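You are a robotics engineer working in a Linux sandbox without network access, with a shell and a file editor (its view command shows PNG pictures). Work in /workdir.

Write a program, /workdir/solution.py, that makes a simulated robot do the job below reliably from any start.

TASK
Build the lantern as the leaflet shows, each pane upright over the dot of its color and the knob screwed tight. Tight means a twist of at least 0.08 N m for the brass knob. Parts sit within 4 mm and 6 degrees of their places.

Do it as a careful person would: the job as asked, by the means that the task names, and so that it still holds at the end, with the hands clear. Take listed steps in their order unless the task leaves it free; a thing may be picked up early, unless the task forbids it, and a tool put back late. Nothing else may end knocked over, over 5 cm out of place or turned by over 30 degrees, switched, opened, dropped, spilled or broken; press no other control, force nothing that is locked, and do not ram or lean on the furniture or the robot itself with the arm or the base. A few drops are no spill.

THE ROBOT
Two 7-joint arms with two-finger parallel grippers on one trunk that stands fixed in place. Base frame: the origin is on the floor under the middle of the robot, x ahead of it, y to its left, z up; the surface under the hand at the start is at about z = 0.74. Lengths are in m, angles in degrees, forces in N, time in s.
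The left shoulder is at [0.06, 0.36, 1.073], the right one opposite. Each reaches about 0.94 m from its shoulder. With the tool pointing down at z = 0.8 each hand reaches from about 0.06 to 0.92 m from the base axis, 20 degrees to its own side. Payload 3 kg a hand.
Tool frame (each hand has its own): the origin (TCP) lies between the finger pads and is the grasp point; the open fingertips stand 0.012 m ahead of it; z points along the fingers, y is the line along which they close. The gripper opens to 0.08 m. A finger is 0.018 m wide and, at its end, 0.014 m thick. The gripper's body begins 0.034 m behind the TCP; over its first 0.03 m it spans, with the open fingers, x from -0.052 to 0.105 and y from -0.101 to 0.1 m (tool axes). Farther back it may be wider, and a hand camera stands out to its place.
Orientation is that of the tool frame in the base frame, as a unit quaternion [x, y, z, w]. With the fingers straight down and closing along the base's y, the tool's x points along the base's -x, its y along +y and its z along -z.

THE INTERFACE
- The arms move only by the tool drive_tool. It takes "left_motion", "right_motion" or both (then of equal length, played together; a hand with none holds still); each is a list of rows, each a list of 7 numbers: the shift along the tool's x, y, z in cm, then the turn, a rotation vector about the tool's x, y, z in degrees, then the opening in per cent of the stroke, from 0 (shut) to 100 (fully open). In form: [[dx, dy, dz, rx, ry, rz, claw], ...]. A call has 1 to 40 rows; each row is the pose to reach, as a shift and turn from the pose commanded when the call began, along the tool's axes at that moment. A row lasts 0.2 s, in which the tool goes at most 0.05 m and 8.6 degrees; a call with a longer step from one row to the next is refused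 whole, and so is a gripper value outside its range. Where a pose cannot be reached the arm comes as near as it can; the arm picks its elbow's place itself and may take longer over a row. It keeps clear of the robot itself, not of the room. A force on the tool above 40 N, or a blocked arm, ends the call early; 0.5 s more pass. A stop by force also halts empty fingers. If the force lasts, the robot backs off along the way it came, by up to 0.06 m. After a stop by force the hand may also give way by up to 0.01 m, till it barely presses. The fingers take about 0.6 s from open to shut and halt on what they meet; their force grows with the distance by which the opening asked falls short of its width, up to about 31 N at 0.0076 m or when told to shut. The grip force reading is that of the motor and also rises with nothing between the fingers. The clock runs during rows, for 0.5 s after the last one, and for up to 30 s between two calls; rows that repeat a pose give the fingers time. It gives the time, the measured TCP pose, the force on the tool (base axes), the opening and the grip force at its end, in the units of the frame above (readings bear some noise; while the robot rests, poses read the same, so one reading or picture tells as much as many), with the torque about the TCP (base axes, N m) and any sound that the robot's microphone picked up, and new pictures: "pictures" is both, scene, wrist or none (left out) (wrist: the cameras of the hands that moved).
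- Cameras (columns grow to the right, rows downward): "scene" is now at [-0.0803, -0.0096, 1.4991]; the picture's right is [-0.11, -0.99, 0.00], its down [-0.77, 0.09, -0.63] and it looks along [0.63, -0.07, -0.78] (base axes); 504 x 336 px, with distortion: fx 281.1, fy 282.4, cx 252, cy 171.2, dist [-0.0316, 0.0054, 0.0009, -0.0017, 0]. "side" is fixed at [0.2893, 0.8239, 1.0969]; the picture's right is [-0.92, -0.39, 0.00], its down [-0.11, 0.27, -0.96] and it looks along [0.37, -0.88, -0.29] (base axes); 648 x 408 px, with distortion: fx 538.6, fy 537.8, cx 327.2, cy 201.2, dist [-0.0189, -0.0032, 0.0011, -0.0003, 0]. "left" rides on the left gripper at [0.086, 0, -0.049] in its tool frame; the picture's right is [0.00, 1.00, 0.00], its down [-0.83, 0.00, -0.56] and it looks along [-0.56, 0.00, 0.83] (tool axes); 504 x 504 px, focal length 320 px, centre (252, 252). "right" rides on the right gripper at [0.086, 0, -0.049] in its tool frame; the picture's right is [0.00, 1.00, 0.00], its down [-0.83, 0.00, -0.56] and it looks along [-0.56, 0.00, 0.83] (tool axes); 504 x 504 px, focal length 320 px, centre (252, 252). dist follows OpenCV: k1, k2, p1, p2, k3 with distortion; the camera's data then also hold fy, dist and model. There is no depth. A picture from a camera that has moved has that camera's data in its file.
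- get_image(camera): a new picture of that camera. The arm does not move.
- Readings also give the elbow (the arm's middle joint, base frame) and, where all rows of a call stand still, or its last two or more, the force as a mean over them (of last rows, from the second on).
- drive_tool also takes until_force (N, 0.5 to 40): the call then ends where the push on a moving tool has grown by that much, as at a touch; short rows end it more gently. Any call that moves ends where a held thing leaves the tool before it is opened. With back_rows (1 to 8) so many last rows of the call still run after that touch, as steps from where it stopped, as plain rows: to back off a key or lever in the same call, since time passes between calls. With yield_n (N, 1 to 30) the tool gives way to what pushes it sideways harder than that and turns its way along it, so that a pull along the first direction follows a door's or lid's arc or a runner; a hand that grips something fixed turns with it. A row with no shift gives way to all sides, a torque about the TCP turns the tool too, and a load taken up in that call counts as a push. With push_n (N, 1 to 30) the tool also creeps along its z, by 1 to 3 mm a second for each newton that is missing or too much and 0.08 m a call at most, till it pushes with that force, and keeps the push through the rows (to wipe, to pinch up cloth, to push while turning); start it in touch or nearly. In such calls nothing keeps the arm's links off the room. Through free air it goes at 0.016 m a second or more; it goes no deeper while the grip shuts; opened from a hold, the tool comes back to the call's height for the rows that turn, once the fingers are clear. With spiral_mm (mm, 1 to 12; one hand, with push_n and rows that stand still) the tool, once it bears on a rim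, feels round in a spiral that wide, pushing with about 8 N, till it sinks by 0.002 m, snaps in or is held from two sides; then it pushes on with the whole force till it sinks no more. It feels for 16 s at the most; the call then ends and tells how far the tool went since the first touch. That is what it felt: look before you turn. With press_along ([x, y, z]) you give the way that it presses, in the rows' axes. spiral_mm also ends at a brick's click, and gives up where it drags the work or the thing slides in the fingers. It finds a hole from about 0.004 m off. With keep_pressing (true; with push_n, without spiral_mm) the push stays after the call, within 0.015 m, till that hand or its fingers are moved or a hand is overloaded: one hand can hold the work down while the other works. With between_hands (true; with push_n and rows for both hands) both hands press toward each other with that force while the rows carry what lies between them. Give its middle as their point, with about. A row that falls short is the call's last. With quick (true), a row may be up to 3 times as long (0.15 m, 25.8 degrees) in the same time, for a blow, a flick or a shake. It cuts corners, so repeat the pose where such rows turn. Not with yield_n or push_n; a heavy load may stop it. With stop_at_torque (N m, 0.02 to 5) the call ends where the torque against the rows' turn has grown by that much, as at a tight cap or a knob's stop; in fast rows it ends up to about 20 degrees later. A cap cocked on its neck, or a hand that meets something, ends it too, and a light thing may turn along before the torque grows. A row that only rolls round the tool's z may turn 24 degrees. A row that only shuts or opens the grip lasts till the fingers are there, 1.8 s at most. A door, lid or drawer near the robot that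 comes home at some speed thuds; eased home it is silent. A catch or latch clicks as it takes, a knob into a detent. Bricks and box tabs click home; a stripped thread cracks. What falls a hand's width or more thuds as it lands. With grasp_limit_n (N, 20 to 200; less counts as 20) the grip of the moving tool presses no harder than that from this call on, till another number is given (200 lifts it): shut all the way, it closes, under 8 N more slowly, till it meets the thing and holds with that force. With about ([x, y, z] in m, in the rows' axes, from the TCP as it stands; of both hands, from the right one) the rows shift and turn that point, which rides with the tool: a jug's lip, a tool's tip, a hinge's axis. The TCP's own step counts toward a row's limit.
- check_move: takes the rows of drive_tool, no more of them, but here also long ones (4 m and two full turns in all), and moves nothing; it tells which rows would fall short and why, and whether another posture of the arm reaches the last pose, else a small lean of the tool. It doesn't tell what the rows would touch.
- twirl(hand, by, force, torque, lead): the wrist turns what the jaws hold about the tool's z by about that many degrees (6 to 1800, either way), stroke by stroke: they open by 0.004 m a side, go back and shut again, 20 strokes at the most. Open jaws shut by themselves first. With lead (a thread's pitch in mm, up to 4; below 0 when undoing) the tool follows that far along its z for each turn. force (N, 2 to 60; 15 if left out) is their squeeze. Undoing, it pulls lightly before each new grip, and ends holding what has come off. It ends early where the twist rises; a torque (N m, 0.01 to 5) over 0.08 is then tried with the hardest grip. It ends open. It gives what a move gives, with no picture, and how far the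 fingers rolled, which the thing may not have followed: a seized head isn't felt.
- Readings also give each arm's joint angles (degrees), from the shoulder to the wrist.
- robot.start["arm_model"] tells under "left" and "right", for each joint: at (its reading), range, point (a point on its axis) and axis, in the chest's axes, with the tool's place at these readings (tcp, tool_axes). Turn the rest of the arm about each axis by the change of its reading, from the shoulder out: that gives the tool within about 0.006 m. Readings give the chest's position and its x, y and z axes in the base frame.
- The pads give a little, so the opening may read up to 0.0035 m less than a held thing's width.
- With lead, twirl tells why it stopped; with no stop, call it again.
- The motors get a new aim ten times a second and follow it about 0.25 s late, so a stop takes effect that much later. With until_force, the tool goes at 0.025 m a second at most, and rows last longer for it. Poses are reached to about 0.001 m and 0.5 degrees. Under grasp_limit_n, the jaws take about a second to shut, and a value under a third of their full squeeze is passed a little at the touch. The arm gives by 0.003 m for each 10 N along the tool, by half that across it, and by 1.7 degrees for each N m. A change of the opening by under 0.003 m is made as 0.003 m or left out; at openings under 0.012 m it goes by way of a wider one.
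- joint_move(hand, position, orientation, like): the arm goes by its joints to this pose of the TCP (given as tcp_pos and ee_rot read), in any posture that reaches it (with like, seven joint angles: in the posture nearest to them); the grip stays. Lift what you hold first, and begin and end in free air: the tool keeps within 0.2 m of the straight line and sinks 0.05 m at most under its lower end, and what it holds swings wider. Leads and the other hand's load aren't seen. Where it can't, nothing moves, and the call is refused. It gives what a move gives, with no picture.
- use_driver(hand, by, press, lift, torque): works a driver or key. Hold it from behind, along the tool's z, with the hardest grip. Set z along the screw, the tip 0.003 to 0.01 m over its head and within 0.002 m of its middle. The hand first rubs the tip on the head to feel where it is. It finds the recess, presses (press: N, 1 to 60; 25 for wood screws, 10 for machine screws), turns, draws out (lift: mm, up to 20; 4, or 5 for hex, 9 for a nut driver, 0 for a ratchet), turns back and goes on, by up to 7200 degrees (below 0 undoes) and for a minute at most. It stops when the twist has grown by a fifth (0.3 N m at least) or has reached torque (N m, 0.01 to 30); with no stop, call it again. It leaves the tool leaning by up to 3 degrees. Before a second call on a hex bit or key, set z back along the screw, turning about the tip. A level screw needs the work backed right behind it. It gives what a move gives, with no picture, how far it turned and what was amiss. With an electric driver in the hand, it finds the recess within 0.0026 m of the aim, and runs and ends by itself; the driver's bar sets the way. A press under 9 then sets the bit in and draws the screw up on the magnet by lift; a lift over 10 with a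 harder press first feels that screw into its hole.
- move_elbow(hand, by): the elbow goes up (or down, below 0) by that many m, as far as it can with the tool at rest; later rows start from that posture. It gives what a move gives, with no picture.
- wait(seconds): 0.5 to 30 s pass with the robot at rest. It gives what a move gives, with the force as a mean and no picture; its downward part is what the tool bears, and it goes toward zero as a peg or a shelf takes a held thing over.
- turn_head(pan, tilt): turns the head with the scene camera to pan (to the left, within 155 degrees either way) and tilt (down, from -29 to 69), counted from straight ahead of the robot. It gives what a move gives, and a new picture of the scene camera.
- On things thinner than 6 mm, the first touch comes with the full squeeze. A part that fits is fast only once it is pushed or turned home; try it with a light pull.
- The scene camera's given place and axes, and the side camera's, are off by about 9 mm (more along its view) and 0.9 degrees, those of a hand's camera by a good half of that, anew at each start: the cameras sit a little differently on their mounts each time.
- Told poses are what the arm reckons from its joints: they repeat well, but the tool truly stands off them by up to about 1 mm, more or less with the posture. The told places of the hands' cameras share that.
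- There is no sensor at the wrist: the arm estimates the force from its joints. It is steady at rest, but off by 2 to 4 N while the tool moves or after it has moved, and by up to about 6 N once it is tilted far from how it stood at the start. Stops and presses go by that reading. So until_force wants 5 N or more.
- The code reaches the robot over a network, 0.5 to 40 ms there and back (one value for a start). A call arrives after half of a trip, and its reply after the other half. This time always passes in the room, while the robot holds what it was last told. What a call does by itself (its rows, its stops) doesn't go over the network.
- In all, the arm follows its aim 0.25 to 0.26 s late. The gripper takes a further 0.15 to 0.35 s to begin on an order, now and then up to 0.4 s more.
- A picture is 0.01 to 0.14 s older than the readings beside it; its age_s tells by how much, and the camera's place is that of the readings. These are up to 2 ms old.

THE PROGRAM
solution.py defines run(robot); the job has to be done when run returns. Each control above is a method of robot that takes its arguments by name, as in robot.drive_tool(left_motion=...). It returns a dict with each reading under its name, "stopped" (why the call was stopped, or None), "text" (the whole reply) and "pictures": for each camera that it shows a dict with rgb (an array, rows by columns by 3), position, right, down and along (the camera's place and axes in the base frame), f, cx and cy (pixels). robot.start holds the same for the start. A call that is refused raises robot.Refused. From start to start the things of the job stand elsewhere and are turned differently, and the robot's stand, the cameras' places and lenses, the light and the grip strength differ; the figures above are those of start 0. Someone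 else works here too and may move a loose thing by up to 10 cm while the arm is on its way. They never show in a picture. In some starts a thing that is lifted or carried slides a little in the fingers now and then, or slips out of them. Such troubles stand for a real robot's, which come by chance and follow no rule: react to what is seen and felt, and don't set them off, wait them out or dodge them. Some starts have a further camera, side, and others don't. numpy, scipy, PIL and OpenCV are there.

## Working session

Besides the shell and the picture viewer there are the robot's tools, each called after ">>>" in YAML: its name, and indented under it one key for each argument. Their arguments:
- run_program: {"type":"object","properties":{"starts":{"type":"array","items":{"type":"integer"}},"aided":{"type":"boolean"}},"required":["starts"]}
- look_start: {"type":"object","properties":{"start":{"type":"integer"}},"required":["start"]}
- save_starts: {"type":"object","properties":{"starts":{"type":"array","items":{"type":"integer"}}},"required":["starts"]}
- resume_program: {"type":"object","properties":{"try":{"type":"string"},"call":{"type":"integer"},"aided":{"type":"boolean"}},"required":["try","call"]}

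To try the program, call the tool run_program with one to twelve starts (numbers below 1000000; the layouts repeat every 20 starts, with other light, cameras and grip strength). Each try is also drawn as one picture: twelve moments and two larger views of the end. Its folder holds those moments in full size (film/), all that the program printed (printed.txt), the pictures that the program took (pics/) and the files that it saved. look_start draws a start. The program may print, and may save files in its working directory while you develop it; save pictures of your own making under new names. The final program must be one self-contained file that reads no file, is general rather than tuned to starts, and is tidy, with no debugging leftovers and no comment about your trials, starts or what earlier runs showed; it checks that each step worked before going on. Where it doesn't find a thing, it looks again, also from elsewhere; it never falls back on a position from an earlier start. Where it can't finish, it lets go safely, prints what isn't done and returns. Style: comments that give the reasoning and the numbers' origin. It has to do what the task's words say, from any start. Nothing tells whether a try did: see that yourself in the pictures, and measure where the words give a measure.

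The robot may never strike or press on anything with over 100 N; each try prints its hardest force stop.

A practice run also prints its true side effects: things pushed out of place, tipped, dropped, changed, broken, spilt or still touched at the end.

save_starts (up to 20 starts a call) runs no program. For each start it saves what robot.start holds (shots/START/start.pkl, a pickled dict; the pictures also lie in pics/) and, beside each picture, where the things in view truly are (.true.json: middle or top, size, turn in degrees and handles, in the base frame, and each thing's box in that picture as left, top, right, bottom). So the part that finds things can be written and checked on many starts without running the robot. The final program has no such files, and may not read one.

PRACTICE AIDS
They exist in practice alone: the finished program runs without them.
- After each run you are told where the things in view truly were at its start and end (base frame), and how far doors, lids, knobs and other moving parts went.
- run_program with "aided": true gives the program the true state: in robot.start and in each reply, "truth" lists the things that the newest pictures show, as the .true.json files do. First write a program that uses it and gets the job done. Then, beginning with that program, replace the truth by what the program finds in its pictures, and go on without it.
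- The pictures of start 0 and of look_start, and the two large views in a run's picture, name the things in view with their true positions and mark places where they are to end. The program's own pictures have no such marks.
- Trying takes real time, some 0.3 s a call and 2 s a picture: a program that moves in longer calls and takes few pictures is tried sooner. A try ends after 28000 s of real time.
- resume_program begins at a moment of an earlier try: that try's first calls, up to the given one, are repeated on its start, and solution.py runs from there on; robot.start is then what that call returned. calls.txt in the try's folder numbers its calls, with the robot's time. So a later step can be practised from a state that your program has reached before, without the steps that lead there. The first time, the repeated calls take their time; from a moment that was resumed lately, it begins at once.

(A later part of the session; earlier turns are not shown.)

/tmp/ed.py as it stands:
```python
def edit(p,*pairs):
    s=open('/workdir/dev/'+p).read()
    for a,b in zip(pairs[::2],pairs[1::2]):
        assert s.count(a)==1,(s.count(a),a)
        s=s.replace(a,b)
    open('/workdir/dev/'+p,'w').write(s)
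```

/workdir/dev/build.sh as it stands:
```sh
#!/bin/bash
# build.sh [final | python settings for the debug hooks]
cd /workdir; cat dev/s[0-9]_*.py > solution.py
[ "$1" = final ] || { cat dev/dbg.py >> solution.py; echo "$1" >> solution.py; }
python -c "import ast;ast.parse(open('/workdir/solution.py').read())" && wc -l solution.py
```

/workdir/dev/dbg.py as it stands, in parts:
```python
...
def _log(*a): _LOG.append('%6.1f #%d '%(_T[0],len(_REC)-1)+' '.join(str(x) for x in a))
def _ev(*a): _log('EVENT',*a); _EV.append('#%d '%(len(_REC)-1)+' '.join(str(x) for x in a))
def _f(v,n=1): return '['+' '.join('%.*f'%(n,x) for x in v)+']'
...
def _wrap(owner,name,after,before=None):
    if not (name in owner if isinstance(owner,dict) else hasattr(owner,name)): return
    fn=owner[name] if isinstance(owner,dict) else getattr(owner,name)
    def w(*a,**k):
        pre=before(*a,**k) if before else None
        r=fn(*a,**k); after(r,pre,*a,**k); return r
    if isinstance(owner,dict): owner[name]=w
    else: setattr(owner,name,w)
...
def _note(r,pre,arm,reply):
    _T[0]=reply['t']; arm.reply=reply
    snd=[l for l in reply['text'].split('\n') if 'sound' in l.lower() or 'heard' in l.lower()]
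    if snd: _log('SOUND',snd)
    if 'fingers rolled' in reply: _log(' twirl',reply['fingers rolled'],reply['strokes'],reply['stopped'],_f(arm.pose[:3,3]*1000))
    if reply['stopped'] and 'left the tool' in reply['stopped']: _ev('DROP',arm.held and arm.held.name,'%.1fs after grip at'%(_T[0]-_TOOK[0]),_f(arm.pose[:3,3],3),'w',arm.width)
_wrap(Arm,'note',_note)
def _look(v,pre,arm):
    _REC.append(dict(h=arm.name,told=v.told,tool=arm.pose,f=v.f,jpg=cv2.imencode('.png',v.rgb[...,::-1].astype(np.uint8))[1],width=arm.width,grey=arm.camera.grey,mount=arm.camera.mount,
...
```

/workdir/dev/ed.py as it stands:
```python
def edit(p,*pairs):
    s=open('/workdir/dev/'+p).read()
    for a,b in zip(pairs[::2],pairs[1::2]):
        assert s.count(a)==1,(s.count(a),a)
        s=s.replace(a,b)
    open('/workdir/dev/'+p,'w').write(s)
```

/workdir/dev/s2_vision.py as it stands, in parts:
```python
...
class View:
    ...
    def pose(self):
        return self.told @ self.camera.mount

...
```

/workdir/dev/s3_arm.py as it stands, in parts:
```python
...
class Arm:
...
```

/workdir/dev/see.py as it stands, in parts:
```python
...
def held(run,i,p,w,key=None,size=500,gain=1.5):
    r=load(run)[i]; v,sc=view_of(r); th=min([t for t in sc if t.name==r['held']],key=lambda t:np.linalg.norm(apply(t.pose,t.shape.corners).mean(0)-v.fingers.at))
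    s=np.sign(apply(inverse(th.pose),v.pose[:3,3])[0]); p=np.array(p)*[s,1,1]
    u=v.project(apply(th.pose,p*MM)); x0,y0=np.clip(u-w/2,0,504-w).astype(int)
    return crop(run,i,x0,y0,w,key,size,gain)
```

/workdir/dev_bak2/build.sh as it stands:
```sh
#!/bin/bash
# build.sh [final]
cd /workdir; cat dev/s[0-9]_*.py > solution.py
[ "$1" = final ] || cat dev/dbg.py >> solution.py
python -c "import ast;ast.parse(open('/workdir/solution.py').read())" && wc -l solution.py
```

>>> run_program:
  starts: [1,19,14]

```text
start 1: the program ran to its end; ended at 898 s after 568 calls; force stops 0; side effects: none; picture: runs/045_start1/film.png
truly, at the start (base frame, m): lantern base middle [0.633, 0.012, 0.752], turned -179.0 degrees; brass cup middle [0.467, 0.077, 0.75], turned 97.0 degrees; battery tea light middle [0.456, -0.269, 0.763], turned -160.0 degrees; grooved post middle [0.686, 0.297, 0.807], turned -81.0 degrees; grooved post middle [0.694, 0.248, 0.807], turned -171.0 degrees; grooved post middle [0.702, 0.198, 0.807], turned -81.0 degrees; grooved post middle [0.709, 0.149, 0.807], turned -171.0 degrees; red heart pane middle [0.572, -0.154, 0.794], turned -106.0 degrees; yellow star pane middle [0.495, -0.132, 0.794], turned -106.0 degrees; green fir pane middle [0.611, -0.165, 0.794], turned -106.0 degrees; blue flower pane middle [0.534, -0.143, 0.794], turned -106.0 degrees; top frame middle [0.544, 0.387, 0.749], turned -64.0 degrees; copper roof middle [0.563, -0.415, 0.771], turned 148.0 degrees; brass knob middle [0.74, -0.222, 0.755], turned 60.0 degrees; post block middle [0.698, 0.223, 0.75], turned -81.0 degrees; pane block middle [0.553, -0.148, 0.749], turned -106.0 degrees
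truly, at the end (base frame, m): lantern base middle [0.633, 0.012, 0.752], turned 180.0 degrees; brass cup middle [0.633, 0.012, 0.768], turned 82.0 degrees; battery tea light middle [0.633, 0.013, 0.785], turned -149.0 degrees; grooved post middle [0.587, -0.034, 0.809], turned -1.0 degrees; grooved post middle [0.679, -0.034, 0.809], turned 89.0 degrees; grooved post middle [0.587, 0.058, 0.809], turned -90.0 degrees; grooved post middle [0.679, 0.058, 0.809], turned 179.0 degrees; red heart pane middle [0.633, 0.058, 0.813], turned 179.0 degrees; yellow star pane middle [0.587, 0.013, 0.813], turned -91.0 degrees; green fir pane middle [0.632, -0.034, 0.813], turned 179.0 degrees; blue flower pane middle [0.678, 0.012, 0.813], turned -90.0 degrees; top frame middle [0.633, 0.012, 0.872], turned -90.0 degrees; copper roof middle [0.633, 0.012, 0.904], turned -180.0 degrees; brass knob middle [0.633, 0.012, 0.941], turned 86.0 degrees
The lantern is built, and its knob is tight.
#20 moved tea light 56; notook; #107 FOUND knob at [0.741 -0.222 0.755] tilt 0

start 19: the program ran to its end; ended at 841 s after 496 calls; force stops 0; side effects: none; picture: runs/045_start19/film.png
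truly, at the start (base frame, m): lantern base middle [0.576, 0.085, 0.752], turned -55.0 degrees; brass cup middle [0.461, 0.289, 0.75], turned 104.0 degrees; battery tea light middle [0.673, -0.322, 0.763], turned -6.0 degrees; grooved post middle [0.739, 0.416, 0.807], turned -100.0 degrees; grooved post middle [0.731, 0.367, 0.807], turned 170.0 degrees; grooved post middle [0.722, 0.318, 0.807], turned -100.0 degrees; grooved post middle [0.713, 0.269, 0.807], turned 170.0 degrees; red heart pane middle [0.7, -0.195, 0.794], turned -101.0 degrees; yellow star pane middle [0.621, -0.18, 0.794], turned -101.0 degrees; green fir pane middle [0.739, -0.203, 0.794], turned -101.0 degrees; blue flower pane middle [0.66, -0.188, 0.794], turned -101.0 degrees; top frame middle [0.484, 0.474, 0.749], turned -26.0 degrees; copper roof middle [0.473, -0.257, 0.771], turned 140.0 degrees; brass knob middle [0.572, -0.083, 0.755], turned -130.0 degrees; pane block middle [0.68, -0.191, 0.749], turned -101.0 degrees; post block middle [0.726, 0.342, 0.75], turned -100.0 degrees
truly, at the end (base frame, m): lantern base middle [0.578, 0.087, 0.752], turned -57.0 degrees; brass cup middle [0.578, 0.087, 0.768], turned 88.0 degrees; battery tea light middle [0.578, 0.088, 0.785], turned -3.0 degrees; grooved post middle [0.564, 0.024, 0.809], turned 32.0 degrees; grooved post middle [0.642, 0.074, 0.809], turned 123.0 degrees; grooved post middle [0.514, 0.101, 0.809], turned -57.0 degrees; grooved post middle [0.592, 0.151, 0.809], turned -148.0 degrees; red heart pane middle [0.539, 0.062, 0.813], turned -57.0 degrees; yellow star pane middle [0.602, 0.048, 0.813], turned -148.0 degrees; green fir pane middle [0.617, 0.112, 0.813], turned -58.0 degrees; blue flower pane middle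 [0.553, 0.126, 0.813], turned -148.0 degrees; top frame middle [0.578, 0.087, 0.872], turned -57.0 degrees; copper roof middle [0.577, 0.088, 0.904], turned -147.0 degrees; brass knob middle [0.577, 0.088, 0.941], turned -111.0 degrees
The lantern is built, and its knob is tight.

start 14: the program ran to its end; ended at 1072 s after 648 calls; force stops 0; side effects: none; picture: runs/045_start14/film.png
truly, at the start (base frame, m): lantern base middle [0.607, -0.001, 0.752], turned -56.0 degrees; brass cup middle [0.704, 0.223, 0.75], turned 12.0 degrees; battery tea light middle [0.426, -0.112, 0.763], turned -79.0 degrees; grooved post middle [0.527, 0.338, 0.807], turned -76.0 degrees; grooved post middle [0.539, 0.289, 0.807], turned -166.0 degrees; grooved post middle [0.551, 0.241, 0.807], turned -76.0 degrees; grooved post middle [0.563, 0.192, 0.807], turned -166.0 degrees; red heart pane middle [0.52, -0.267, 0.794], turned -69.0 degrees; yellow star pane middle [0.446, -0.296, 0.794], turned -69.0 degrees; green fir pane middle [0.558, -0.252, 0.794], turned -69.0 degrees; blue flower pane middle [0.483, -0.281, 0.794], turned -69.0 degrees; top frame middle [0.403, 0.185, 0.749], turned -88.0 degrees; copper roof middle [0.582, -0.473, 0.771], turned -19.0 degrees; brass knob middle [0.394, 0.017, 0.755], turned 14.0 degrees; pane block middle [0.502, -0.274, 0.749], turned -69.0 degrees; post block middle [0.545, 0.265, 0.75], turned -76.0 degrees
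truly, at the end (base frame, m): lantern base middle [0.608, 0.0, 0.752], turned -57.0 degrees; brass cup middle [0.608, 0.0, 0.768], turned -2.0 degrees; battery tea light middle [0.609, 0.0, 0.785], turned -76.0 degrees; grooved post middle [0.672, -0.013, 0.809], turned 123.0 degrees; grooved post middle [0.545, 0.013, 0.809], turned -57.0 degrees; grooved post middle [0.595, -0.064, 0.809], turned 33.0 degrees; grooved post middle [0.621, 0.064, 0.809], turned -147.0 degrees; red heart pane middle [0.569, -0.025, 0.813], turned -57.0 degrees; yellow star pane middle [0.633, -0.039, 0.813], turned -147.0 degrees; green fir pane middle [0.647, 0.025, 0.813], turned -57.0 degrees; blue flower pane middle [0.583, 0.038, 0.813], turned -147.0 degrees; top frame middle [0.608, 0.0, 0.872], turned -57.0 degrees; copper roof middle [0.608, 0.0, 0.904], turned -58.0 degrees; brass knob middle [0.608, 0.0, 0.941], turned 2.0 degrees; pane block middle [0.502, -0.274, 0.749], turned -69.0 degrees; post block middle [0.545, 0.265, 0.75], turned -76.0 degrees
The lantern is built, and its knob is tight.
#16 LOWER cup short -3.5; #36 FOUND post at [0.599 0.120 0.802] tilt 0; #45 FOUND post at [0.598 0.119 0.802] tilt 0; #61 FOUND post at [0.538 0.288 0.807] tilt 0
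```

```bash
cd /workdir && grep -n -B22 -A3 "FOUND knob" runs/045_start1/log.txt | cut -c1-220; echo; grep -B14 -A6 "LOWER cup" runs/045_start14/log.txt | cut -c1-220; echo; sed -n '/#2[89] /,/#47 /p' runs/045_start14/log.txt | grep -v "    fit" | cut -c1-220 | head -50
```

```text
562- 603.5 #95     fit top frame 1 0.60 [-0.0 0.0 0.0][0.00 0.00 0.02]
563- 603.5 #95    part off goal [0.3 0.3 12.0][0.04 -0.03 -0.16]
564- 607.1 #95   right feel  err [0.4 -0.5 0.6][0.00 -0.00 -0.00] F [-0.6, -0.6, -0.1] w 0.0297 roof z 135.5
565- 609.8 #95   right feel stopped in row 11 (right hand): touch err [-0.8 -0.2 -9.8][-0.08 -0.08 0.00] F [0.0, -0.5, 1.2] w 0.0297 roof z 134.3
566- 609.8 #95 LOWER roof short 1.3
567- 613.6 #96     fit base 13 0.80 [0.3 0.4 0.4][-0.00 0.00 -0.03]
568- 613.6 #96    track base True colour 0.82 [0.3 0.4 1.4][0.07 0.17 -0.03]
569- 613.6 #96     fit roof 1 0.90 [0.1 0.4 -0.3][0.19 -0.04 0.12]
570- 613.6 #96    seated True [0.1 0.4 -0.3][0.19 -0.04 0.12]
571- 613.6 #96  PUT roof True
572- 613.6 #96 TAKE knob right roll 4 lean 0/0 grip [0.0 0.0 22.0] [0.741 -0.222 0.740]
573- 620.3 #97     fit knob 1 0.94 [-0.4 0.2 -0.2][0.00 0.00 0.00]
574- 620.3 #97    track knob True colour 0.90 [-0.4 0.2 -0.2][0.00 0.00 0.00]
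575- 622.4 #98     fit knob 1 0.99 [-0.3 -0.0 -0.0][0.00 0.00 0.00]
576- 622.4 #98    track knob True colour 0.94 [-0.3 -0.0 0.2][0.00 0.00 0.00]
577- 625.5 #98   right feel  err [0.0 0.2 1.6][-0.00 0.00 0.01] F [-0.3, 0.8, 0.3] w 0.0416 
578- 627.0 #98   fingers 0 0.0255 20.3
579- 627.0 #98  took True [0.0 -0.6 1.0][-0.20 -0.11 0.25]
580- 639.7 #100     fit table 1 0.99 [-3.3 0.0 0.0][0.00 0.00 -0.08]
581- 639.7 #100 edge 0.3607
582- 658.5 #104   locate_fallen 0.94 knob at [0.742 -0.222 0.755] tilt 1
583- 685.1 #107   locate_fallen 0.89 knob at [0.741 -0.222 0.755] tilt 0
584: 685.1 #107 EVENT FOUND knob at [0.741 -0.222 0.755] tilt 0
585- 685.1 #107 state f107 call 530
586- 685.1 #107 TAKE knob right roll -7 lean 0/0 grip [0.0 0.0 22.0] [0.741 -0.222 0.739]
587- 698.8 #108     fit knob 1 0.97 [-0.2 -0.3 0.1][0.05 0.46 0.00]

 104.2 #15     fit base 1 0.92 [-0.2 0.3 0.6][0.00 0.00 -0.01]
 104.2 #15    track base True colour 0.71 [-0.2 0.3 0.2][0.00 0.00 -0.01]
 104.2 #15     fit base 1 0.91 [-0.0 0.0 0.0][0.00 0.00 -0.00]
 104.2 #15    part off goal [0.3 0.9 20.9][0.81 -0.83 -0.10]
 106.4 #16     fit cup 1 0.95 [-0.2 0.4 -0.2][-0.06 0.01 0.00]
 106.4 #16     fit cup 1 0.96 [-0.0 0.0 0.0][-0.02 0.02 0.00]
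 106.4 #16    hold 0.96 [0.5 0.1 0.2][0.04 -0.05 0.00] w 0.0456
 106.4 #16     fit base 1 0.81 [0.1 -0.1 0.4][0.00 0.00 0.01]
 106.4 #16    track base True colour 0.67 [0.1 -0.1 -0.3][0.00 0.00 0.01]
 106.4 #16     fit base 1 0.81 [-0.0 0.0 0.0][0.00 0.00 0.00]
 106.4 #16    part off goal [-0.3 -0.5 9.2][0.11 -0.02 -0.10]
 109.7 #16   left feel  err [0.5 0.2 -3.4][0.03 -0.16 0.00] F [-2.6, 2.1, 5.9] w 0.0456 cup z 22.6
 126.4 #16   left feel  err [0.7 1.1 8.0][0.15 0.60 -2.38] F [-4.6, 0.3, 6.2] w 0.0456 cup z 14.6
 127.4 #16   left feel stopped in row 2 (left hand): touch err [0.1 0.3 -4.9][-0.00 0.00 0.32] F [-0.8, 0.8, -0.7] w 0.0456 cup z 14.5
 127.4 #16 EVENT LOWER cup short -3.5
 131.2 #17     fit base 2 0.94 [-0.0 0.6 0.6][0.00 0.00 0.28]
 131.2 #17    track base True colour 0.68 [1.2 -0.2 0.3][0.00 0.00 0.28]
 131.2 #17     fit cup 1 0.94 [-0.1 0.3 0.3][-0.32 -0.16 -0.01]
 131.2 #17    seated True [-0.1 0.3 0.3][-0.32 -0.16 -0.01]
 131.2 #17  PUT cup True
 131.2 #17 TAKE tea light right roll -4 lean 0/0 grip [0.0 0.0 32.0] [0.426 -0.112 0.740]

 225.3 #29 edge 0.3108
 248.7 #33   locate_fallen 0.68 post at [0.599 0.120 0.804] tilt 0
 278.4 #36    track base True colour 0.72 [-2.6 -0.4 -0.0][0.00 0.00 -0.01]
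 278.4 #36    track post block True colour 0.82 [1.0 -1.8 -0.2][0.00 0.00 -0.05]
 278.4 #36   locate_fallen 0.80 post at [0.599 0.120 0.802] tilt 0
 278.4 #36    turn_post False
 278.4 #36 EVENT FOUND post at [0.599 0.120 0.802] tilt 0
 278.4 #36 state f36 call 190
 278.4 #36 TAKE post left roll -31 lean 0/0 grip [0.0 0.0 113.0] [0.599 0.120 0.740]
 292.5 #37    turn_post False
 294.6 #38    turn_post False
 297.7 #38   left feel  err [-0.2 0.0 -0.3][0.00 -0.00 -0.00] F [1.4, 0.3, 0.3] w 0.0335 
 299.2 #38   fingers 0 0.0179 44.9
 299.2 #38  took True [-0.8 -0.2 -0.6][0.18 0.25 -0.18]
 322.1 #42   locate_fallen 0.80 post at [0.598 0.118 0.803] tilt 0
 352.2 #45    track base True colour 0.72 [-0.2 0.1 -0.0][0.00 0.00 0.03]
 352.2 #45    track post block True colour 0.84 [-0.0 -0.1 -0.0][0.00 0.00 -0.15]
 352.2 #45   locate_fallen 0.79 post at [0.598 0.119 0.802] tilt 0
 352.2 #45    turn_post False
 352.2 #45 EVENT FOUND post at [0.598 0.119 0.802] tilt 0
 352.2 #45 state f45 call 236
 352.2 #45 TAKE post left roll -29 lean 0/0 grip [0.0 0.0 113.0] [0.598 0.118 0.739]
 366.6 #46    turn_post False
```

```bash
cd /workdir && head -c 600 runs/045_start1/calls.txt; echo; awk '{print}' runs/045_start1/calls.txt | grep -n "" | sed -n 478,500p | cut -c1-200; echo;  sed -n 196,206p runs/045_start14/calls.txt | cut -c1-200; grep -A3 "took" runs/045_start14/log.txt | sed -n 10,40p | cut -c1-160
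```

```text
1 1.4 s drive_tool
2 3.5 s drive_tool
3 4.4 s drive_tool
4 5.5 s wait
5 5.5 s get_image
6 7.2 s drive_tool
7 8.1 s drive_tool
8 9.6 s drive_tool
9 10.9 s drive_tool
10 11.8 s drive_tool
11 12.8 s wait
12 12.8 s get_image
13 14.5 s drive_tool
14 15.4 s drive_tool
15 19.0 s drive_tool
16 19.9 s drive_tool
17 20.9 s wait
18 20.9 s get_image
19 24.2 s drive_tool
20 25.1 s drive_tool
21 26.1 s wait
22 26.1 s get_image
23 27.9 s drive_tool
24 28.8 s drive_tool
25 29.8 s wait
26 29.8 s get_image
27 32.5 s drive_tool
28 33.4 s drive_tool
29 34.4 s wait
30 34.4 s get_image
31 39.0 s drive_tool
32 40.7 
478:478 614.9 s drive_tool
479:479 617.6 s drive_tool
480:480 619.3 s drive_tool
481:481 620.3 s wait
482:482 620.3 s get_image
483:483 621.4 s drive_tool
484:484 622.4 s wait
485:485 622.5 s get_image
486:486 623.4 s drive_tool
487:487 625.5 s drive_tool
488:488 627.0 s drive_tool
489:489 628.6 s drive_tool
490:490 630.1 s drive_tool
491:491 634.0 s drive_tool
492:492 634.9 s drive_tool
493:493 635.9 s wait
494:494 635.9 s get_image
495:495 637.8 s drive_tool
496:496 638.7 s drive_tool
497:497 639.7 s wait
498:498 639.7 s get_image
499:499 643.4 s drive_tool
500:500 644.3 s drive_tool

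196 292.5 s get_image
197 293.6 s drive_tool
198 294.6 s wait
199 294.6 s get_image
200 295.6 s drive_tool
201 297.7 s drive_tool
202 299.2 s drive_tool
203 300.6 s drive_tool
204 301.7 s drive_tool
205 306.2 s drive_tool
206 306.9 s drive_tool
--
 211.2 #27  took True [-0.1 0.3 0.6][-0.11 0.20 -0.07]
 225.3 #29     fit table 1 0.99 [-1.2 0.0 -0.0][0.00 0.00 -0.01]
 225.3 #29 edge 0.3108
 248.7 #33   locate_fallen 0.68 post at [0.599 0.120 0.804] tilt 0
--
 299.2 #38  took True [-0.8 -0.2 -0.6][0.18 0.25 -0.18]
 322.1 #42   locate_fallen 0.80 post at [0.598 0.118 0.803] tilt 0
 352.2 #45     fit base 3 0.88 [-0.2 0.1 0.3][0.00 0.00 0.03]
 352.2 #45    track base True colour 0.72 [-0.2 0.1 -0.0][0.00 0.00 0.03]
--
 373.5 #47  took True [0.5 -1.0 -0.2][-0.04 -0.22 0.05]
 380.4 #48     fit post 1 0.83 [-0.3 -0.4 0.7][-0.01 0.20 -0.18]
 380.4 #48     fit post 1 0.81 [-0.1 -0.0 0.1][0.09 0.04 0.00]
 380.4 #48    hold 0.83 [0.4 -0.1 -0.7][-0.20 0.01 -0.82] w 0.0179
--
 410.5 #54  took True [0.5 -0.0 -0.3][0.16 -0.06 0.22]
 431.8 #58   locate_fallen 0.59 post at [0.537 0.288 0.809] tilt 0
 462.1 #61     fit post block 3 0.81 [0.6 0.3 -0.1][0.00 0.00 -0.06]
 462.1 #61    track post block True colour 0.85 [0.6 0.3 -0.7][0.00 0.00 -0.06]
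--
 483.3 #63  took True [-0.1 0.3 -0.6][-0.13 0.05 0.18]
 493.4 #64     fit post 1 0.93 [0.0 -1.1 -0.0][-0.25 -0.05 0.01]
 493.4 #64     fit post 1 0.93 [0.0 -0.0 0.0][0.02 -0.01 -0.02]
 493.4 #64    hold 0.93 [0.6 -0.4 0.0][0.06 0.25 -0.01] w 0.0179
--
 521.6 #69  took True [-0.3 0.6 0.7][0.24 0.13 0.10]
 533.5 #70     fit post 1 0.87 [-0.0 -0.8 0.3][-0.11 -0.02 -0.45]
 533.5 #70     fit post 1 0.86 [0.0 -0.1 0.1][0.03 -0.01 -0.14]
 533.5 #70    hold 0.87 [0.6 -0.5 -0.3][0.02 0.12 0.45] w 0.0179
--
```

```bash
cd /workdir/dev && python - <<'E'
from ed import edit
edit('dbg.py',
'''    if reply['stopped'] and 'left the tool' in reply['stopped']: _ev('DROP',arm.held and arm.held.name,'%.1fs after grip at'%(_T[0]-_TOOK[0]),_f(arm.pose[:3,3],3),'w',arm.width)
_wrap(Arm,'note',_note)
''','''_note1=Arm.note
def _note2(arm,reply):
    try: return _note1(arm,reply)
    except Slipped:
        _T[0]=reply['t']; _log(reply['stopped'],reply[arm.name+'_gripper_force']); _ev('DROP',arm.held.name,'%.1fs'%(_T[0]-_TOOK[0]),_f(arm.pose[:3,3],3),'w',arm.width,'told' if reply['stopped'] else 'untold'); raise
    finally: _note(None,None,arm,reply)
Arm.note=_note2
''')
E
cd .. && dev/build.sh ""
```

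```text
1919 solution.py
```

>>> run_program:
  starts: [14,13,17]

```text
start 14: the program ran to its end; ended at 865 s after 711 calls; force stops 1, the hardest at 65 N; side effects: none; picture: runs/046_start14/film.png
truly, at the start (base frame, m): lantern base middle [0.607, -0.001, 0.752], turned -56.0 degrees; brass cup middle [0.704, 0.223, 0.75], turned 12.0 degrees; battery tea light middle [0.426, -0.112, 0.763], turned -79.0 degrees; grooved post middle [0.527, 0.338, 0.807], turned -76.0 degrees; grooved post middle [0.539, 0.289, 0.807], turned -166.0 degrees; grooved post middle [0.551, 0.241, 0.807], turned -76.0 degrees; grooved post middle [0.563, 0.192, 0.807], turned -166.0 degrees; red heart pane middle [0.52, -0.267, 0.794], turned -69.0 degrees; yellow star pane middle [0.446, -0.296, 0.794], turned -69.0 degrees; green fir pane middle [0.558, -0.252, 0.794], turned -69.0 degrees; blue flower pane middle [0.483, -0.281, 0.794], turned -69.0 degrees; top frame middle [0.403, 0.185, 0.749], turned -88.0 degrees; copper roof middle [0.582, -0.473, 0.771], turned -19.0 degrees; brass knob middle [0.394, 0.017, 0.755], turned 14.0 degrees; pane block middle [0.502, -0.274, 0.749], turned -69.0 degrees; post block middle [0.545, 0.265, 0.75], turned -76.0 degrees
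truly, at the end (base frame, m): lantern base middle [0.608, 0.001, 0.752], turned -56.0 degrees; brass cup middle [0.608, 0.001, 0.768], turned -4.0 degrees; battery tea light middle [0.608, 0.002, 0.785], turned -76.0 degrees; grooved post middle [0.545, 0.014, 0.809], turned -56.0 degrees; grooved post middle [0.672, -0.012, 0.809], turned 123.0 degrees; grooved post middle [0.596, -0.063, 0.809], turned 34.0 degrees; grooved post middle [0.621, 0.065, 0.809], turned -146.0 degrees; red heart pane middle [0.57, -0.024, 0.813], turned -56.0 degrees; yellow star pane middle [0.635, -0.037, 0.813], turned -146.0 degrees; green fir pane middle [0.374, -0.159, 0.741], turned 147.0 degrees; blue flower pane middle [0.583, 0.039, 0.813], turned -147.0 degrees; top frame middle [0.403, 0.185, 0.749], turned -88.0 degrees; copper roof middle [0.582, -0.473, 0.771], turned -19.0 degrees; brass knob middle [0.394, 0.017, 0.755], turned 14.0 degrees; pane block middle [0.502, -0.274, 0.749], turned -69.0 degrees; post block middle [0.545, 0.265, 0.75], turned -76.0 degrees
Stopped: the left arm was stopped on its way.
Not set in: green pane, top frame, roof, knob.
#28 DROP post 1.4s [0.564 0.193 0.952] w 0.0 told; #37 FOUND post at [0.562 0.190 0.807] tilt 0; #90 slide green pane 0.85 [1.8 -1.2] 3.0; #92 slide green pane 0.82 [2.3 -0.2] 0.9; #94 LOWER green pane short 105.2; #97 LOWER green pane short 104.1; #101 LOWER green pane short 104.0; #104 LOWER green pane short 104.4; #107 LOWER green pane short 103.8; #111 LOWER green pane short 104.4; #115 LOWER green pane short 103.6; #117 slide green pane 0.66 [-2.0 0.9] -1.9; #119 LOWER green pane short 103.0; #126 LOWER green pane short 103.0; #127 slide green pane 0.69 [-1.2 -0.3] -3.2; #131 slide green pane 0.80 [-0.7 -3.9] -5.1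; #133 LOWER green pane short 111.0; #137 LOWER green pane short 3.2; #140 LOWER green pane short 110.3; #141 set gree tilt 51; #144  PUT green pane False; #144 STOP stopped in row 20 (left hand): the force on the tool passed its limit at 65 N (the readings are from after the stop) (ha

start 13: the program ran to its end; ended at 665 s after 437 calls; force stops 0; side effects: none; picture: runs/046_start13/film.png
truly, at the start (base frame, m): lantern base middle [0.688, -0.024, 0.752], turned 1.0 degrees; brass cup middle [0.7, 0.108, 0.75], turned 12.0 degrees; battery tea light middle [0.468, -0.454, 0.763], turned 94.0 degrees; grooved post middle [0.751, 0.351, 0.807], turned -120.0 degrees; grooved post middle [0.726, 0.307, 0.807], turned 150.0 degrees; grooved post middle [0.701, 0.264, 0.807], turned -120.0 degrees; grooved post middle [0.676, 0.221, 0.807], turned 150.0 degrees; red heart pane middle [0.705, -0.218, 0.794], turned -88.0 degrees; yellow star pane middle [0.625, -0.22, 0.794], turned -88.0 degrees; green fir pane middle [0.745, -0.217, 0.794], turned -88.0 degrees; blue flower pane middle [0.665, -0.219, 0.794], turned -88.0 degrees; top frame middle [0.519, 0.313, 0.749], turned 131.0 degrees; copper roof middle [0.597, -0.411, 0.771], turned 125.0 degrees; brass knob middle [0.527, -0.027, 0.755], turned -152.0 degrees; post block middle [0.713, 0.286, 0.75], turned -120.0 degrees; pane block middle [0.685, -0.219, 0.749], turned -88.0 degrees
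truly, at the end (base frame, m): lantern base middle [0.688, -0.024, 0.752], turned 1.0 degrees; brass cup middle [0.688, -0.024, 0.768], turned -18.0 degrees; battery tea light middle [0.103, 0.166, 0.065], turned 164.0 degrees; grooved post middle [0.751, 0.351, 0.807], turned -120.0 degrees; grooved post middle [0.726, 0.307, 0.807], turned 150.0 degrees; grooved post middle [0.701, 0.264, 0.807], turned -120.0 degrees; grooved post middle [0.676, 0.221, 0.807], turned 150.0 degrees; red heart pane middle [0.705, -0.218, 0.794], turned -88.0 degrees; yellow star pane middle [0.625, -0.22, 0.794], turned -88.0 degrees; green fir pane middle [0.745, -0.217, 0.794], turned -88.0 degrees; blue flower pane middle [0.665, -0.219, 0.794], turned -88.0 degrees; top frame middle [0.519, 0.313, 0.749], turned 131.0 degrees; copper roof middle [0.597, -0.411, 0.771], turned 125.0 degrees; brass knob middle [0.527, -0.027, 0.755], turned -152.0 degrees
Stopped: the tea light fell and was not found again.
Not set in: tea light, post, post, post, post, yellow pane, blue pane, red pane, green pane, top frame, roof, knob.
#13 DROP cup 1.4s [0.699 0.109 0.858] w 0.0 told; #22 FOUND cup at [0.697 0.106 0.750] tilt 0; #30 DROP tea light 4.6s [0.601 -0.191 0.927] w 0.0 told; #37 FOUND tea light at [0.584 -0.230 0.744] tilt 179; #40 set tea  tilt 115; #46 set tea  tilt 10; #52 slide tea light 0.81 [-1.1 3.3] -3.2; #52 set tea  tilt 100; #58 set tea  tilt 9; #63 DROP tea light 3.3s [0.532 0.099 0.928] w 0.0008 told

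start 17: the program ran to its end; ended at 963 s after 599 calls; force stops 0; side effects: none; picture: runs/046_start17/film.png
truly, at the start (base frame, m): lantern base middle [0.645, 0.057, 0.752], turned -104.0 degrees; brass cup middle [0.469, 0.122, 0.75], turned -125.0 degrees; battery tea light middle [0.414, 0.201, 0.763], turned 56.0 degrees; grooved post middle [0.666, 0.37, 0.807], turned -77.0 degrees; grooved post middle [0.677, 0.322, 0.807], turned -167.0 degrees; grooved post middle [0.688, 0.273, 0.807], turned -77.0 degrees; grooved post middle [0.699, 0.224, 0.807], turned -167.0 degrees; red heart pane middle [0.545, -0.176, 0.794], turned -121.0 degrees; yellow star pane middle [0.477, -0.136, 0.794], turned -121.0 degrees; green fir pane middle [0.58, -0.197, 0.794], turned -121.0 degrees; blue flower pane middle [0.511, -0.156, 0.794], turned -121.0 degrees; top frame middle [0.501, 0.326, 0.749], turned 106.0 degrees; copper roof middle [0.687, -0.354, 0.771], turned 68.0 degrees; brass knob middle [0.509, -0.037, 0.755], turned -20.0 degrees; post block middle [0.682, 0.297, 0.75], turned -77.0 degrees; pane block middle [0.528, -0.166, 0.749], turned -121.0 degrees
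truly, at the end (base frame, m): lantern base middle [0.644, 0.057, 0.752], turned -104.0 degrees; brass cup middle [0.644, 0.057, 0.768], turned -108.0 degrees; battery tea light middle [0.645, 0.056, 0.785], turned 57.0 degrees; grooved post middle [0.678, 0.001, 0.809], turned 75.0 degrees; grooved post middle [0.7, 0.09, 0.809], turned 165.0 degrees; grooved post middle [0.588, 0.024, 0.809], turned -15.0 degrees; grooved post middle [0.611, 0.113, 0.809], turned -105.0 degrees; red heart pane middle [0.6, 0.068, 0.813], turned -105.0 degrees; yellow star pane middle [0.632, 0.012, 0.813], turned -15.0 degrees; green fir pane middle [0.689, 0.045, 0.813], turned -105.0 degrees; blue flower pane middle [0.656, 0.101, 0.813], turned -15.0 degrees; top frame middle [0.644, 0.057, 0.872], turned 76.0 degrees; copper roof middle [0.644, 0.056, 0.904], turned 76.0 degrees; brass knob middle [0.644, 0.056, 0.941], turned 11.0 degrees
The lantern is built, and its knob is tight.
#28 DROP post 1.4s [0.677 0.323 0.960] w 0.0 told; #37 FOUND post at [0.678 0.322 0.807] tilt 0; #58 DROP post 1.3s [0.701 0.226 0.953] w 0.0 told; #65 FOUND post at [0.702 0.225 0.807] tilt 0
```

```bash
cd /workdir && sed -n '/DROP tea/,$p' runs/046_start13/log.txt | grep -v "    fit" | cut -c1-200 | head -60; python dev/see.py 046_start13 6 300 35:tea 36:tea 37:tea 38:tea 39:tea 40:tea 41:tea 42:tea 43:tea 46:tea 47:tea 48:tea 49:tea 53:tea 54:tea 59:tea 60:tea 61:tea
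```

```text
 219.2 #30 EVENT DROP tea light 4.6s [0.601 -0.191 0.927] w 0.0 told
 219.2 #30 SOUND ['heard: thud']
 238.6 #34   locate_fallen 0.97 tea light at [0.583 -0.230 0.763] tilt 0
 261.1 #37    track pane block True colour 0.83 [0.1 0.0 -0.3][0.00 0.00 0.09]
 261.1 #37   locate_fallen 0.97 tea light at [0.584 -0.230 0.744] tilt 179
 261.1 #37 EVENT FOUND tea light at [0.584 -0.230 0.744] tilt 179
 261.1 #37 state f37 call 190
 272.8 #37 TAKE tea light left roll 97 lean 16/165 grip [-0.0 0.0 10.0] [0.583 -0.230 0.767]
 288.2 #39   left feel  err [-0.0 -0.1 0.3][-0.06 -0.00 -0.07] F [-0.1, 0.9, -2.3] w 0.0536 
 289.7 #39   fingers 0 0.0382 22.5
 289.7 #39  took True [0.0 0.1 -0.5][-0.38 -0.11 0.33]
 298.4 #40    hold 0.95 [-0.3 0.0 0.2][-0.07 0.80 0.00] w 0.0381
 302.6 #40   left feel stopped in row 12 (left hand): touch err [16.6 -0.2 -15.2][0.00 0.00 -0.00] F [1.0, -1.7, -1.6] w 0.0381 tea light z 28.3
 305.4 #40 EVENT set tea  tilt 115
 330.7 #43   locate_fallen 0.99 tea light at [0.504 0.091 0.760] tilt 90
 330.7 #43  review tea light at [0.504 0.091 0.760] tilt 90
 337.4 #43 TAKE tea light right roll 42 lean 30/60 grip [7.2 0.0 18.0] [0.489 0.108 0.760]
 353.4 #45   right feel  err [-0.3 -0.3 0.3][0.00 0.00 0.00] F [-0.5, -2.2, 0.3] w 0.0541 
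 354.9 #45   fingers 0 0.0376 21.9
 354.9 #45  took True [0.4 0.1 1.0][0.02 -0.07 0.22]
 363.9 #46    hold 1.00 [1.2 -0.2 -0.4][0.50 0.16 -0.00] w 0.0376
 368.0 #46   right feel stopped in row 12 (right hand): touch err [17.5 0.0 -14.3][-0.15 0.26 0.06] F [-0.1, 1.3, 4.1] w 0.0376 tea light z 3.8
 370.8 #46 EVENT set tea  tilt 10
 399.8 #49   locate_fallen 1.00 tea light at [0.498 -0.140 0.745] tilt 179
 399.8 #49  review tea light at [0.498 -0.140 0.745] tilt 179
 412.3 #49 TAKE tea light left roll 36 lean 29/150 grip [0.1 0.0 2.1] [0.498 -0.140 0.768]
 426.1 #51   left feel  err [-0.2 0.1 0.2][0.05 0.10 -0.01] F [-2.3, 0.0, -1.8] w 0.0541 
 427.6 #51   fingers 0 0.0375 22.1
 427.6 #51  took True [-0.0 -0.3 0.2][-0.29 -0.03 -0.18]
 436.6 #52    hold 0.81 [-1.1 0.0 3.3][0.99 -3.18 0.03] w 0.0375
 436.6 #52 EVENT slide tea light 0.81 [-1.1 3.3] -3.2
 440.9 #52   left feel stopped in row 13 (left hand): touch err [17.2 0.3 -13.1][0.08 0.39 -0.00] F [1.0, -2.6, -2.7] w 0.0375 tea light z 22.5
 443.8 #52 EVENT set tea  tilt 100
 468.6 #55   locate_fallen 0.97 tea light at [0.489 0.118 0.760] tilt 90
 468.6 #55  review tea light at [0.489 0.118 0.760] tilt 90
 468.6 #55 TAKE tea light left roll 15 lean 30/60 grip [6.6 0.0 18.1] [0.500 0.098 0.759]
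 485.8 #57   left feel  err [-0.5 -0.6 -0.5][-0.04 0.18 -0.04] F [-0.9, 1.4, -1.0] w 0.0544 
 487.3 #57   fingers 0 0.0375 22.4
 487.3 #57  took True [-0.7 -0.1 0.3][-0.08 0.01 -0.13]
 498.8 #58    hold 0.97 [0.3 -0.3 0.6][-1.00 -0.22 -0.00] w 0.0375
 499.9 #58   left MOVE  err [6.6 0.3 -3.2][-0.30 0.51 -0.39] F [-1.8, 3.9, 20.2] w 0.0376 tea light z 18.3
 501.6 #58   left feel stopped in row 6 (left hand): touch err [23.1 0.4 -15.9][0.05 0.36 -0.11] F [-1.7, 2.7, -0.3] w 0.0375 tea light z 16.4
 504.4 #58 EVENT set tea  tilt 9
 525.3 #61   locate_fallen 1.00 tea light at [0.529 0.099 0.760] tilt 90
 525.3 #61  review tea light at [0.529 0.099 0.760] tilt 90
 525.3 #61 TAKE tea light left roll 74 lean 30/60 grip [7.5 0.0 18.0] [0.552 0.099 0.760]
 539.7 #63   left feel  err [0.3 -0.1 -0.6][-0.00 -0.03 0.00] F [-1.4, 1.4, 0.0] w 0.0544 
 541.2 #63   fingers 0 0.0374 22.1
 541.2 #63  took True [-0.8 -0.5 -1.1][-0.09 -0.18 0.05]
 544.5 #63 stopped in row 6 (left hand): the held thing left the tool; the commanded pose is now the measured one 0.1
 544.5 #63 EVENT DROP tea light 3.3s [0.532 0.099 0.928] w 0.0008 told
 544.5 #63 SOUND ['heard: thud']
 545.6 #63 SOUND ['heard: thud']
 563.3 #67   locate_fallen 0.32 tea light at [0.685 -0.022 0.782] tilt 1
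 592.6 #70    track base True colour 0.69 [0.0 0.1 0.2][0.00 0.00 -0.05]
 592.6 #70   locate_fallen 0.17 tea light at [0.685 -0.022 0.781] tilt 1
 623.5 #74   locate_fallen 0.36 tea light at [0.685 -0.023 0.780] tilt 2
 655.8 #77    track base True colour 0.69 [-0.2 0.0 0.2][0.00 0.00 0.00]
 655.8 #77   locate_fallen 0.18 tea light at [0.686 -0.023 0.780] tilt 2
```

View /tmp/a.png

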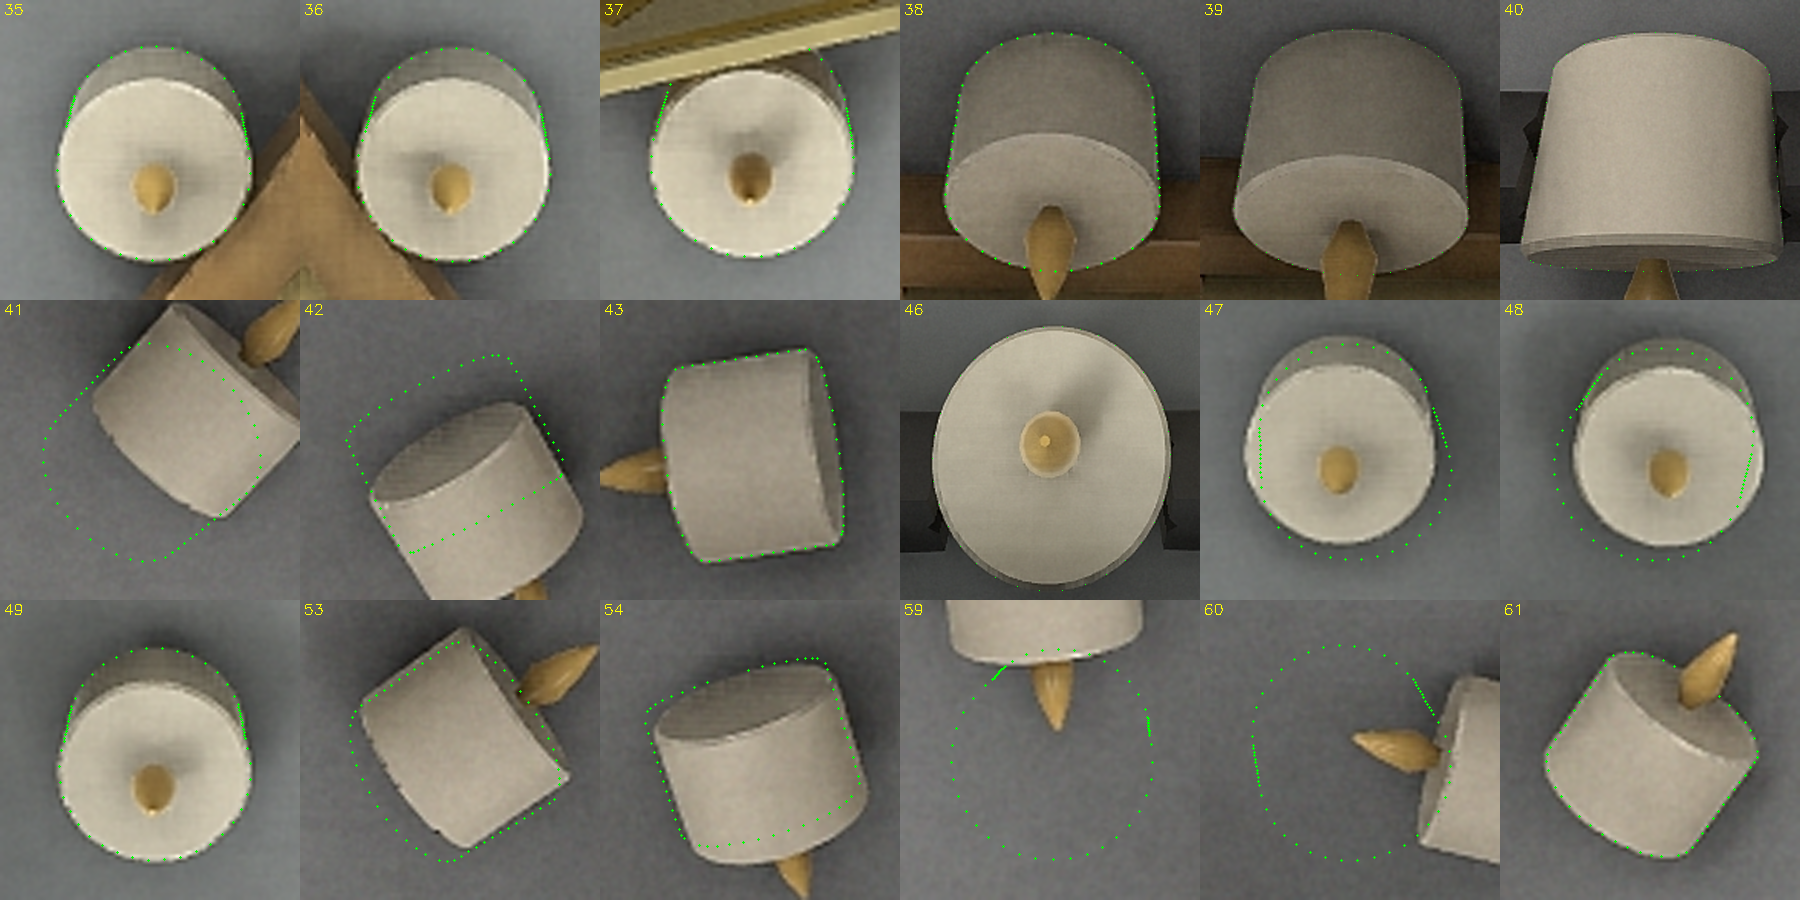

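```bash
cd /workdir && sed -n '/TAKE green/,$p' runs/046_start14/log.txt | grep -v "    fit" | cut -c1-170 | head -64; tail -5 runs/046_start14/log.txt | cut -c1-400
```

```text
 578.7 #86 TAKE green pane right roll 54 lean 0/0 grip [0.0 0.0 92.0] [0.559 -0.252 0.745]
 584.4 #87    track pane block True colour 0.78 [-0.1 -0.1 -0.1][0.00 0.00 0.06]
 586.6 #88    track pane block True colour 0.84 [0.5 -0.1 0.3][0.00 0.00 -0.02]
 589.3 #88   right feel  err [0.1 -0.1 -0.2][0.15 0.12 0.02] F [0.6, -1.6, 0.5] w 0.0191 
 590.6 #88   fingers 0 0.0031 45.2
 590.6 #88  took True [0.3 -0.1 -0.5][0.03 -0.01 0.04]
 597.3 #89    hold 0.82 [0.3 0.1 -0.0][0.02 -0.16 0.00] w 0.0031
 597.3 #89    track base True colour 0.53 [0.1 -0.1 -0.1][-0.00 -0.00 0.10]
 597.3 #89    part off goal [-0.4 0.5 142.4][0.18 0.36 -0.20]
 599.7 #90    hold 0.85 [1.8 -0.1 -1.2][-0.09 3.01 0.43] w 0.0031
 599.7 #90 EVENT slide green pane 0.85 [1.8 -1.2] 3.0
 599.7 #90    track base True colour 0.56 [-0.1 0.2 0.4][0.10 0.07 -0.00]
 599.7 #90    part off goal [6.8 -0.2 123.1][-0.25 -3.08 -0.62]
 602.2 #91    hold 0.77 [0.7 0.3 0.0][-0.11 0.30 -0.02] w 0.0031
 602.2 #91    track base True colour 0.59 [-0.4 0.1 -0.2][0.09 0.11 -0.00]
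 602.2 #91    part off goal [1.4 -0.5 111.4][0.53 -0.13 -0.10]
 604.6 #92    hold 0.82 [2.3 -0.0 -0.2][-0.15 0.91 0.19] w 0.0031
 604.6 #92 EVENT slide green pane 0.82 [2.3 -0.2] 0.9
 604.6 #92    track base True colour 0.59 [-0.3 0.4 0.1][0.13 0.11 0.03]
 604.6 #92    part off goal [3.1 -0.1 110.3][-0.02 -0.80 -0.19]
 607.1 #93    hold 0.80 [0.9 -0.2 0.8][0.03 1.44 0.17] w 0.0031
 607.1 #93    track base True colour 0.58 [-0.0 0.0 -0.3][0.08 0.09 0.00]
 607.1 #93    part off goal [3.1 0.3 109.6][-0.10 -1.48 -0.35]
 609.5 #94    hold 0.70 [-0.1 0.1 0.0][-0.04 -0.06 -0.07] w 0.0031
 609.5 #94    track base True colour 0.57 [-0.4 0.3 -0.1][0.13 0.08 -0.00]
 609.5 #94    part off goal [-0.3 0.1 110.3][0.67 -0.49 0.04]
 613.5 #94   right feel stopped in row 9 (right hand): touch err [0.5 -0.5 -2.9][0.00 -0.00 0.00] F [0.3, -0.8, 0.4] w 0.0031 green pane z 129.3
 613.5 #94 EVENT LOWER green pane short 105.2
 618.1 #95    hold 0.75 [-0.4 -0.2 -0.0][0.10 -0.22 -0.03] w 0.0031
 618.1 #95    track base True colour 0.54 [0.1 0.3 0.3][0.11 0.08 0.00]
 618.1 #95    part off goal [-0.5 0.2 141.8][0.16 0.33 0.08]
 620.5 #96    hold 0.68 [-0.1 0.4 -0.0][-0.08 -0.08 -0.02] w 0.0031
 620.5 #96    track base True colour 0.56 [-0.4 0.2 -0.1][0.12 0.11 -0.02]
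 620.5 #96    part off goal [0.4 -0.6 122.6][-1.03 -0.21 0.08]
 622.8 #97    hold 0.78 [-0.1 -0.6 0.1][-0.01 -0.12 0.05] w 0.0031
 622.8 #97    track base True colour 0.60 [0.1 0.3 -0.1][0.11 0.11 0.00]
 622.8 #97    part off goal [0.7 -0.2 111.2][-0.31 0.07 0.10]
 626.6 #97   right feel  err [-0.1 -0.5 -2.6][-0.01 -0.26 0.00] F [0.5, -1.5, 4.0] w 0.0031 green pane z 128.8
 627.8 #97   right feel stopped in row 3 (right hand): touch err [-8.3 -0.1 -101.1][0.10 -0.31 0.15] F [0.5, -1.7, 1.6] w 0.0031 green pane z 128.2
 627.8 #97 EVENT LOWER green pane short 104.1
 632.4 #98    hold 0.75 [-0.1 0.2 0.1][0.08 -0.33 0.07] w 0.0031
 632.4 #98    track base True colour 0.54 [-0.4 0.1 0.3][0.14 0.10 -0.01]
 632.4 #98    part off goal [-0.4 0.1 141.4][-0.03 0.24 0.01]
 634.9 #99    hold 0.71 [0.1 -0.1 0.1][-0.01 0.07 0.00] w 0.0031
 634.9 #99    track base True colour 0.59 [-0.1 0.5 -0.4][0.12 0.10 -0.01]
 634.9 #99    part off goal [1.5 -0.4 123.2][0.40 0.54 0.00]
 637.3 #100    hold 0.76 [-0.4 0.1 -0.0][-0.11 -0.50 -0.12] w 0.0031
 637.3 #100    track base True colour 0.57 [-0.2 0.1 -0.0][0.12 0.11 0.01]
 637.3 #100    part off goal [-1.0 0.1 110.2][0.52 0.14 0.02]
 639.8 #101    hold 0.80 [0.2 -0.1 0.1][-0.07 0.15 0.09] w 0.0031
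 639.8 #101    track base True colour 0.60 [-0.3 0.1 0.0][0.14 0.12 0.01]
 639.8 #101    part off goal [1.3 0.1 110.0][-0.23 -0.15 0.04]
 643.1 #101   right feel  err [-0.0 -0.5 -1.5][-0.01 -0.26 0.00] F [1.1, -1.9, 3.3] w 0.0031 green pane z 128.5
 644.3 #101   right feel stopped in row 3 (right hand): touch err [-7.5 -1.3 -100.3][0.15 -0.21 -0.01] F [2.0, -1.6, 0.4] w 0.0031 green pane z 128.1
 644.3 #101 EVENT LOWER green pane short 104.0
 648.9 #102    hold 0.68 [-0.1 -0.0 0.1][0.12 -0.24 -0.01] w 0.0031
 648.9 #102    track base True colour 0.55 [-0.0 0.5 -0.1][0.12 0.08 -0.02]
 648.9 #102    part off goal [0.0 0.3 142.5][0.15 0.50 0.06]
 651.3 #103    hold 0.73 [-0.1 0.3 0.1][0.03 -0.34 -0.03] w 0.0031
 651.3 #103    track base True colour 0.56 [-0.4 0.1 0.0][0.11 0.10 -0.01]
 651.3 #103    part off goal [-1.9 -0.3 123.0][0.15 0.88 0.07]
 653.8 #104    hold 0.72 [0.1 -0.2 -0.0][-0.10 0.22 -0.02] w 0.0031
 653.8 #104    track base True colour 0.54 [-0.0 0.3 -0.0][0.15 0.13 -0.01]
 653.8 #104    part off goal [-1.3 -0.2 110.9][0.07 -0.59 0.07]
 852.5 #144   hook_plan [0.380 -0.200] None
 852.5 #144   hook_plan [0.380 -0.120] ('left', '32', -90)
 859.6 #144   left MOVE stopped in row 20 (left hand): the force on the tool passed its limit at 65 N (the readings are from after the stop) (hand on the other arm) err [93.3 -11.5 -33.4][0.13 -3.31 -15.53] F [0.2, 2.6, -1.1] w 0.046 
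 859.6 #144 EVENT STOP stopped in row 20 (left hand): the force on the tool passed its limit at 65 N (the readings are from after the stop) (ha
 864.1 #144   left MOVE  err [5.1 -3.1 -14.4][-1.46 -0.33 -0.39] F [1.5, -1.3, -0.6] w 0.046 
```

```bash
cd /workdir && python dev/see.py 046_start14 3 600 90 92 94:green+post 97:green+post 101:green+post 141
```

```text
(no output)
```

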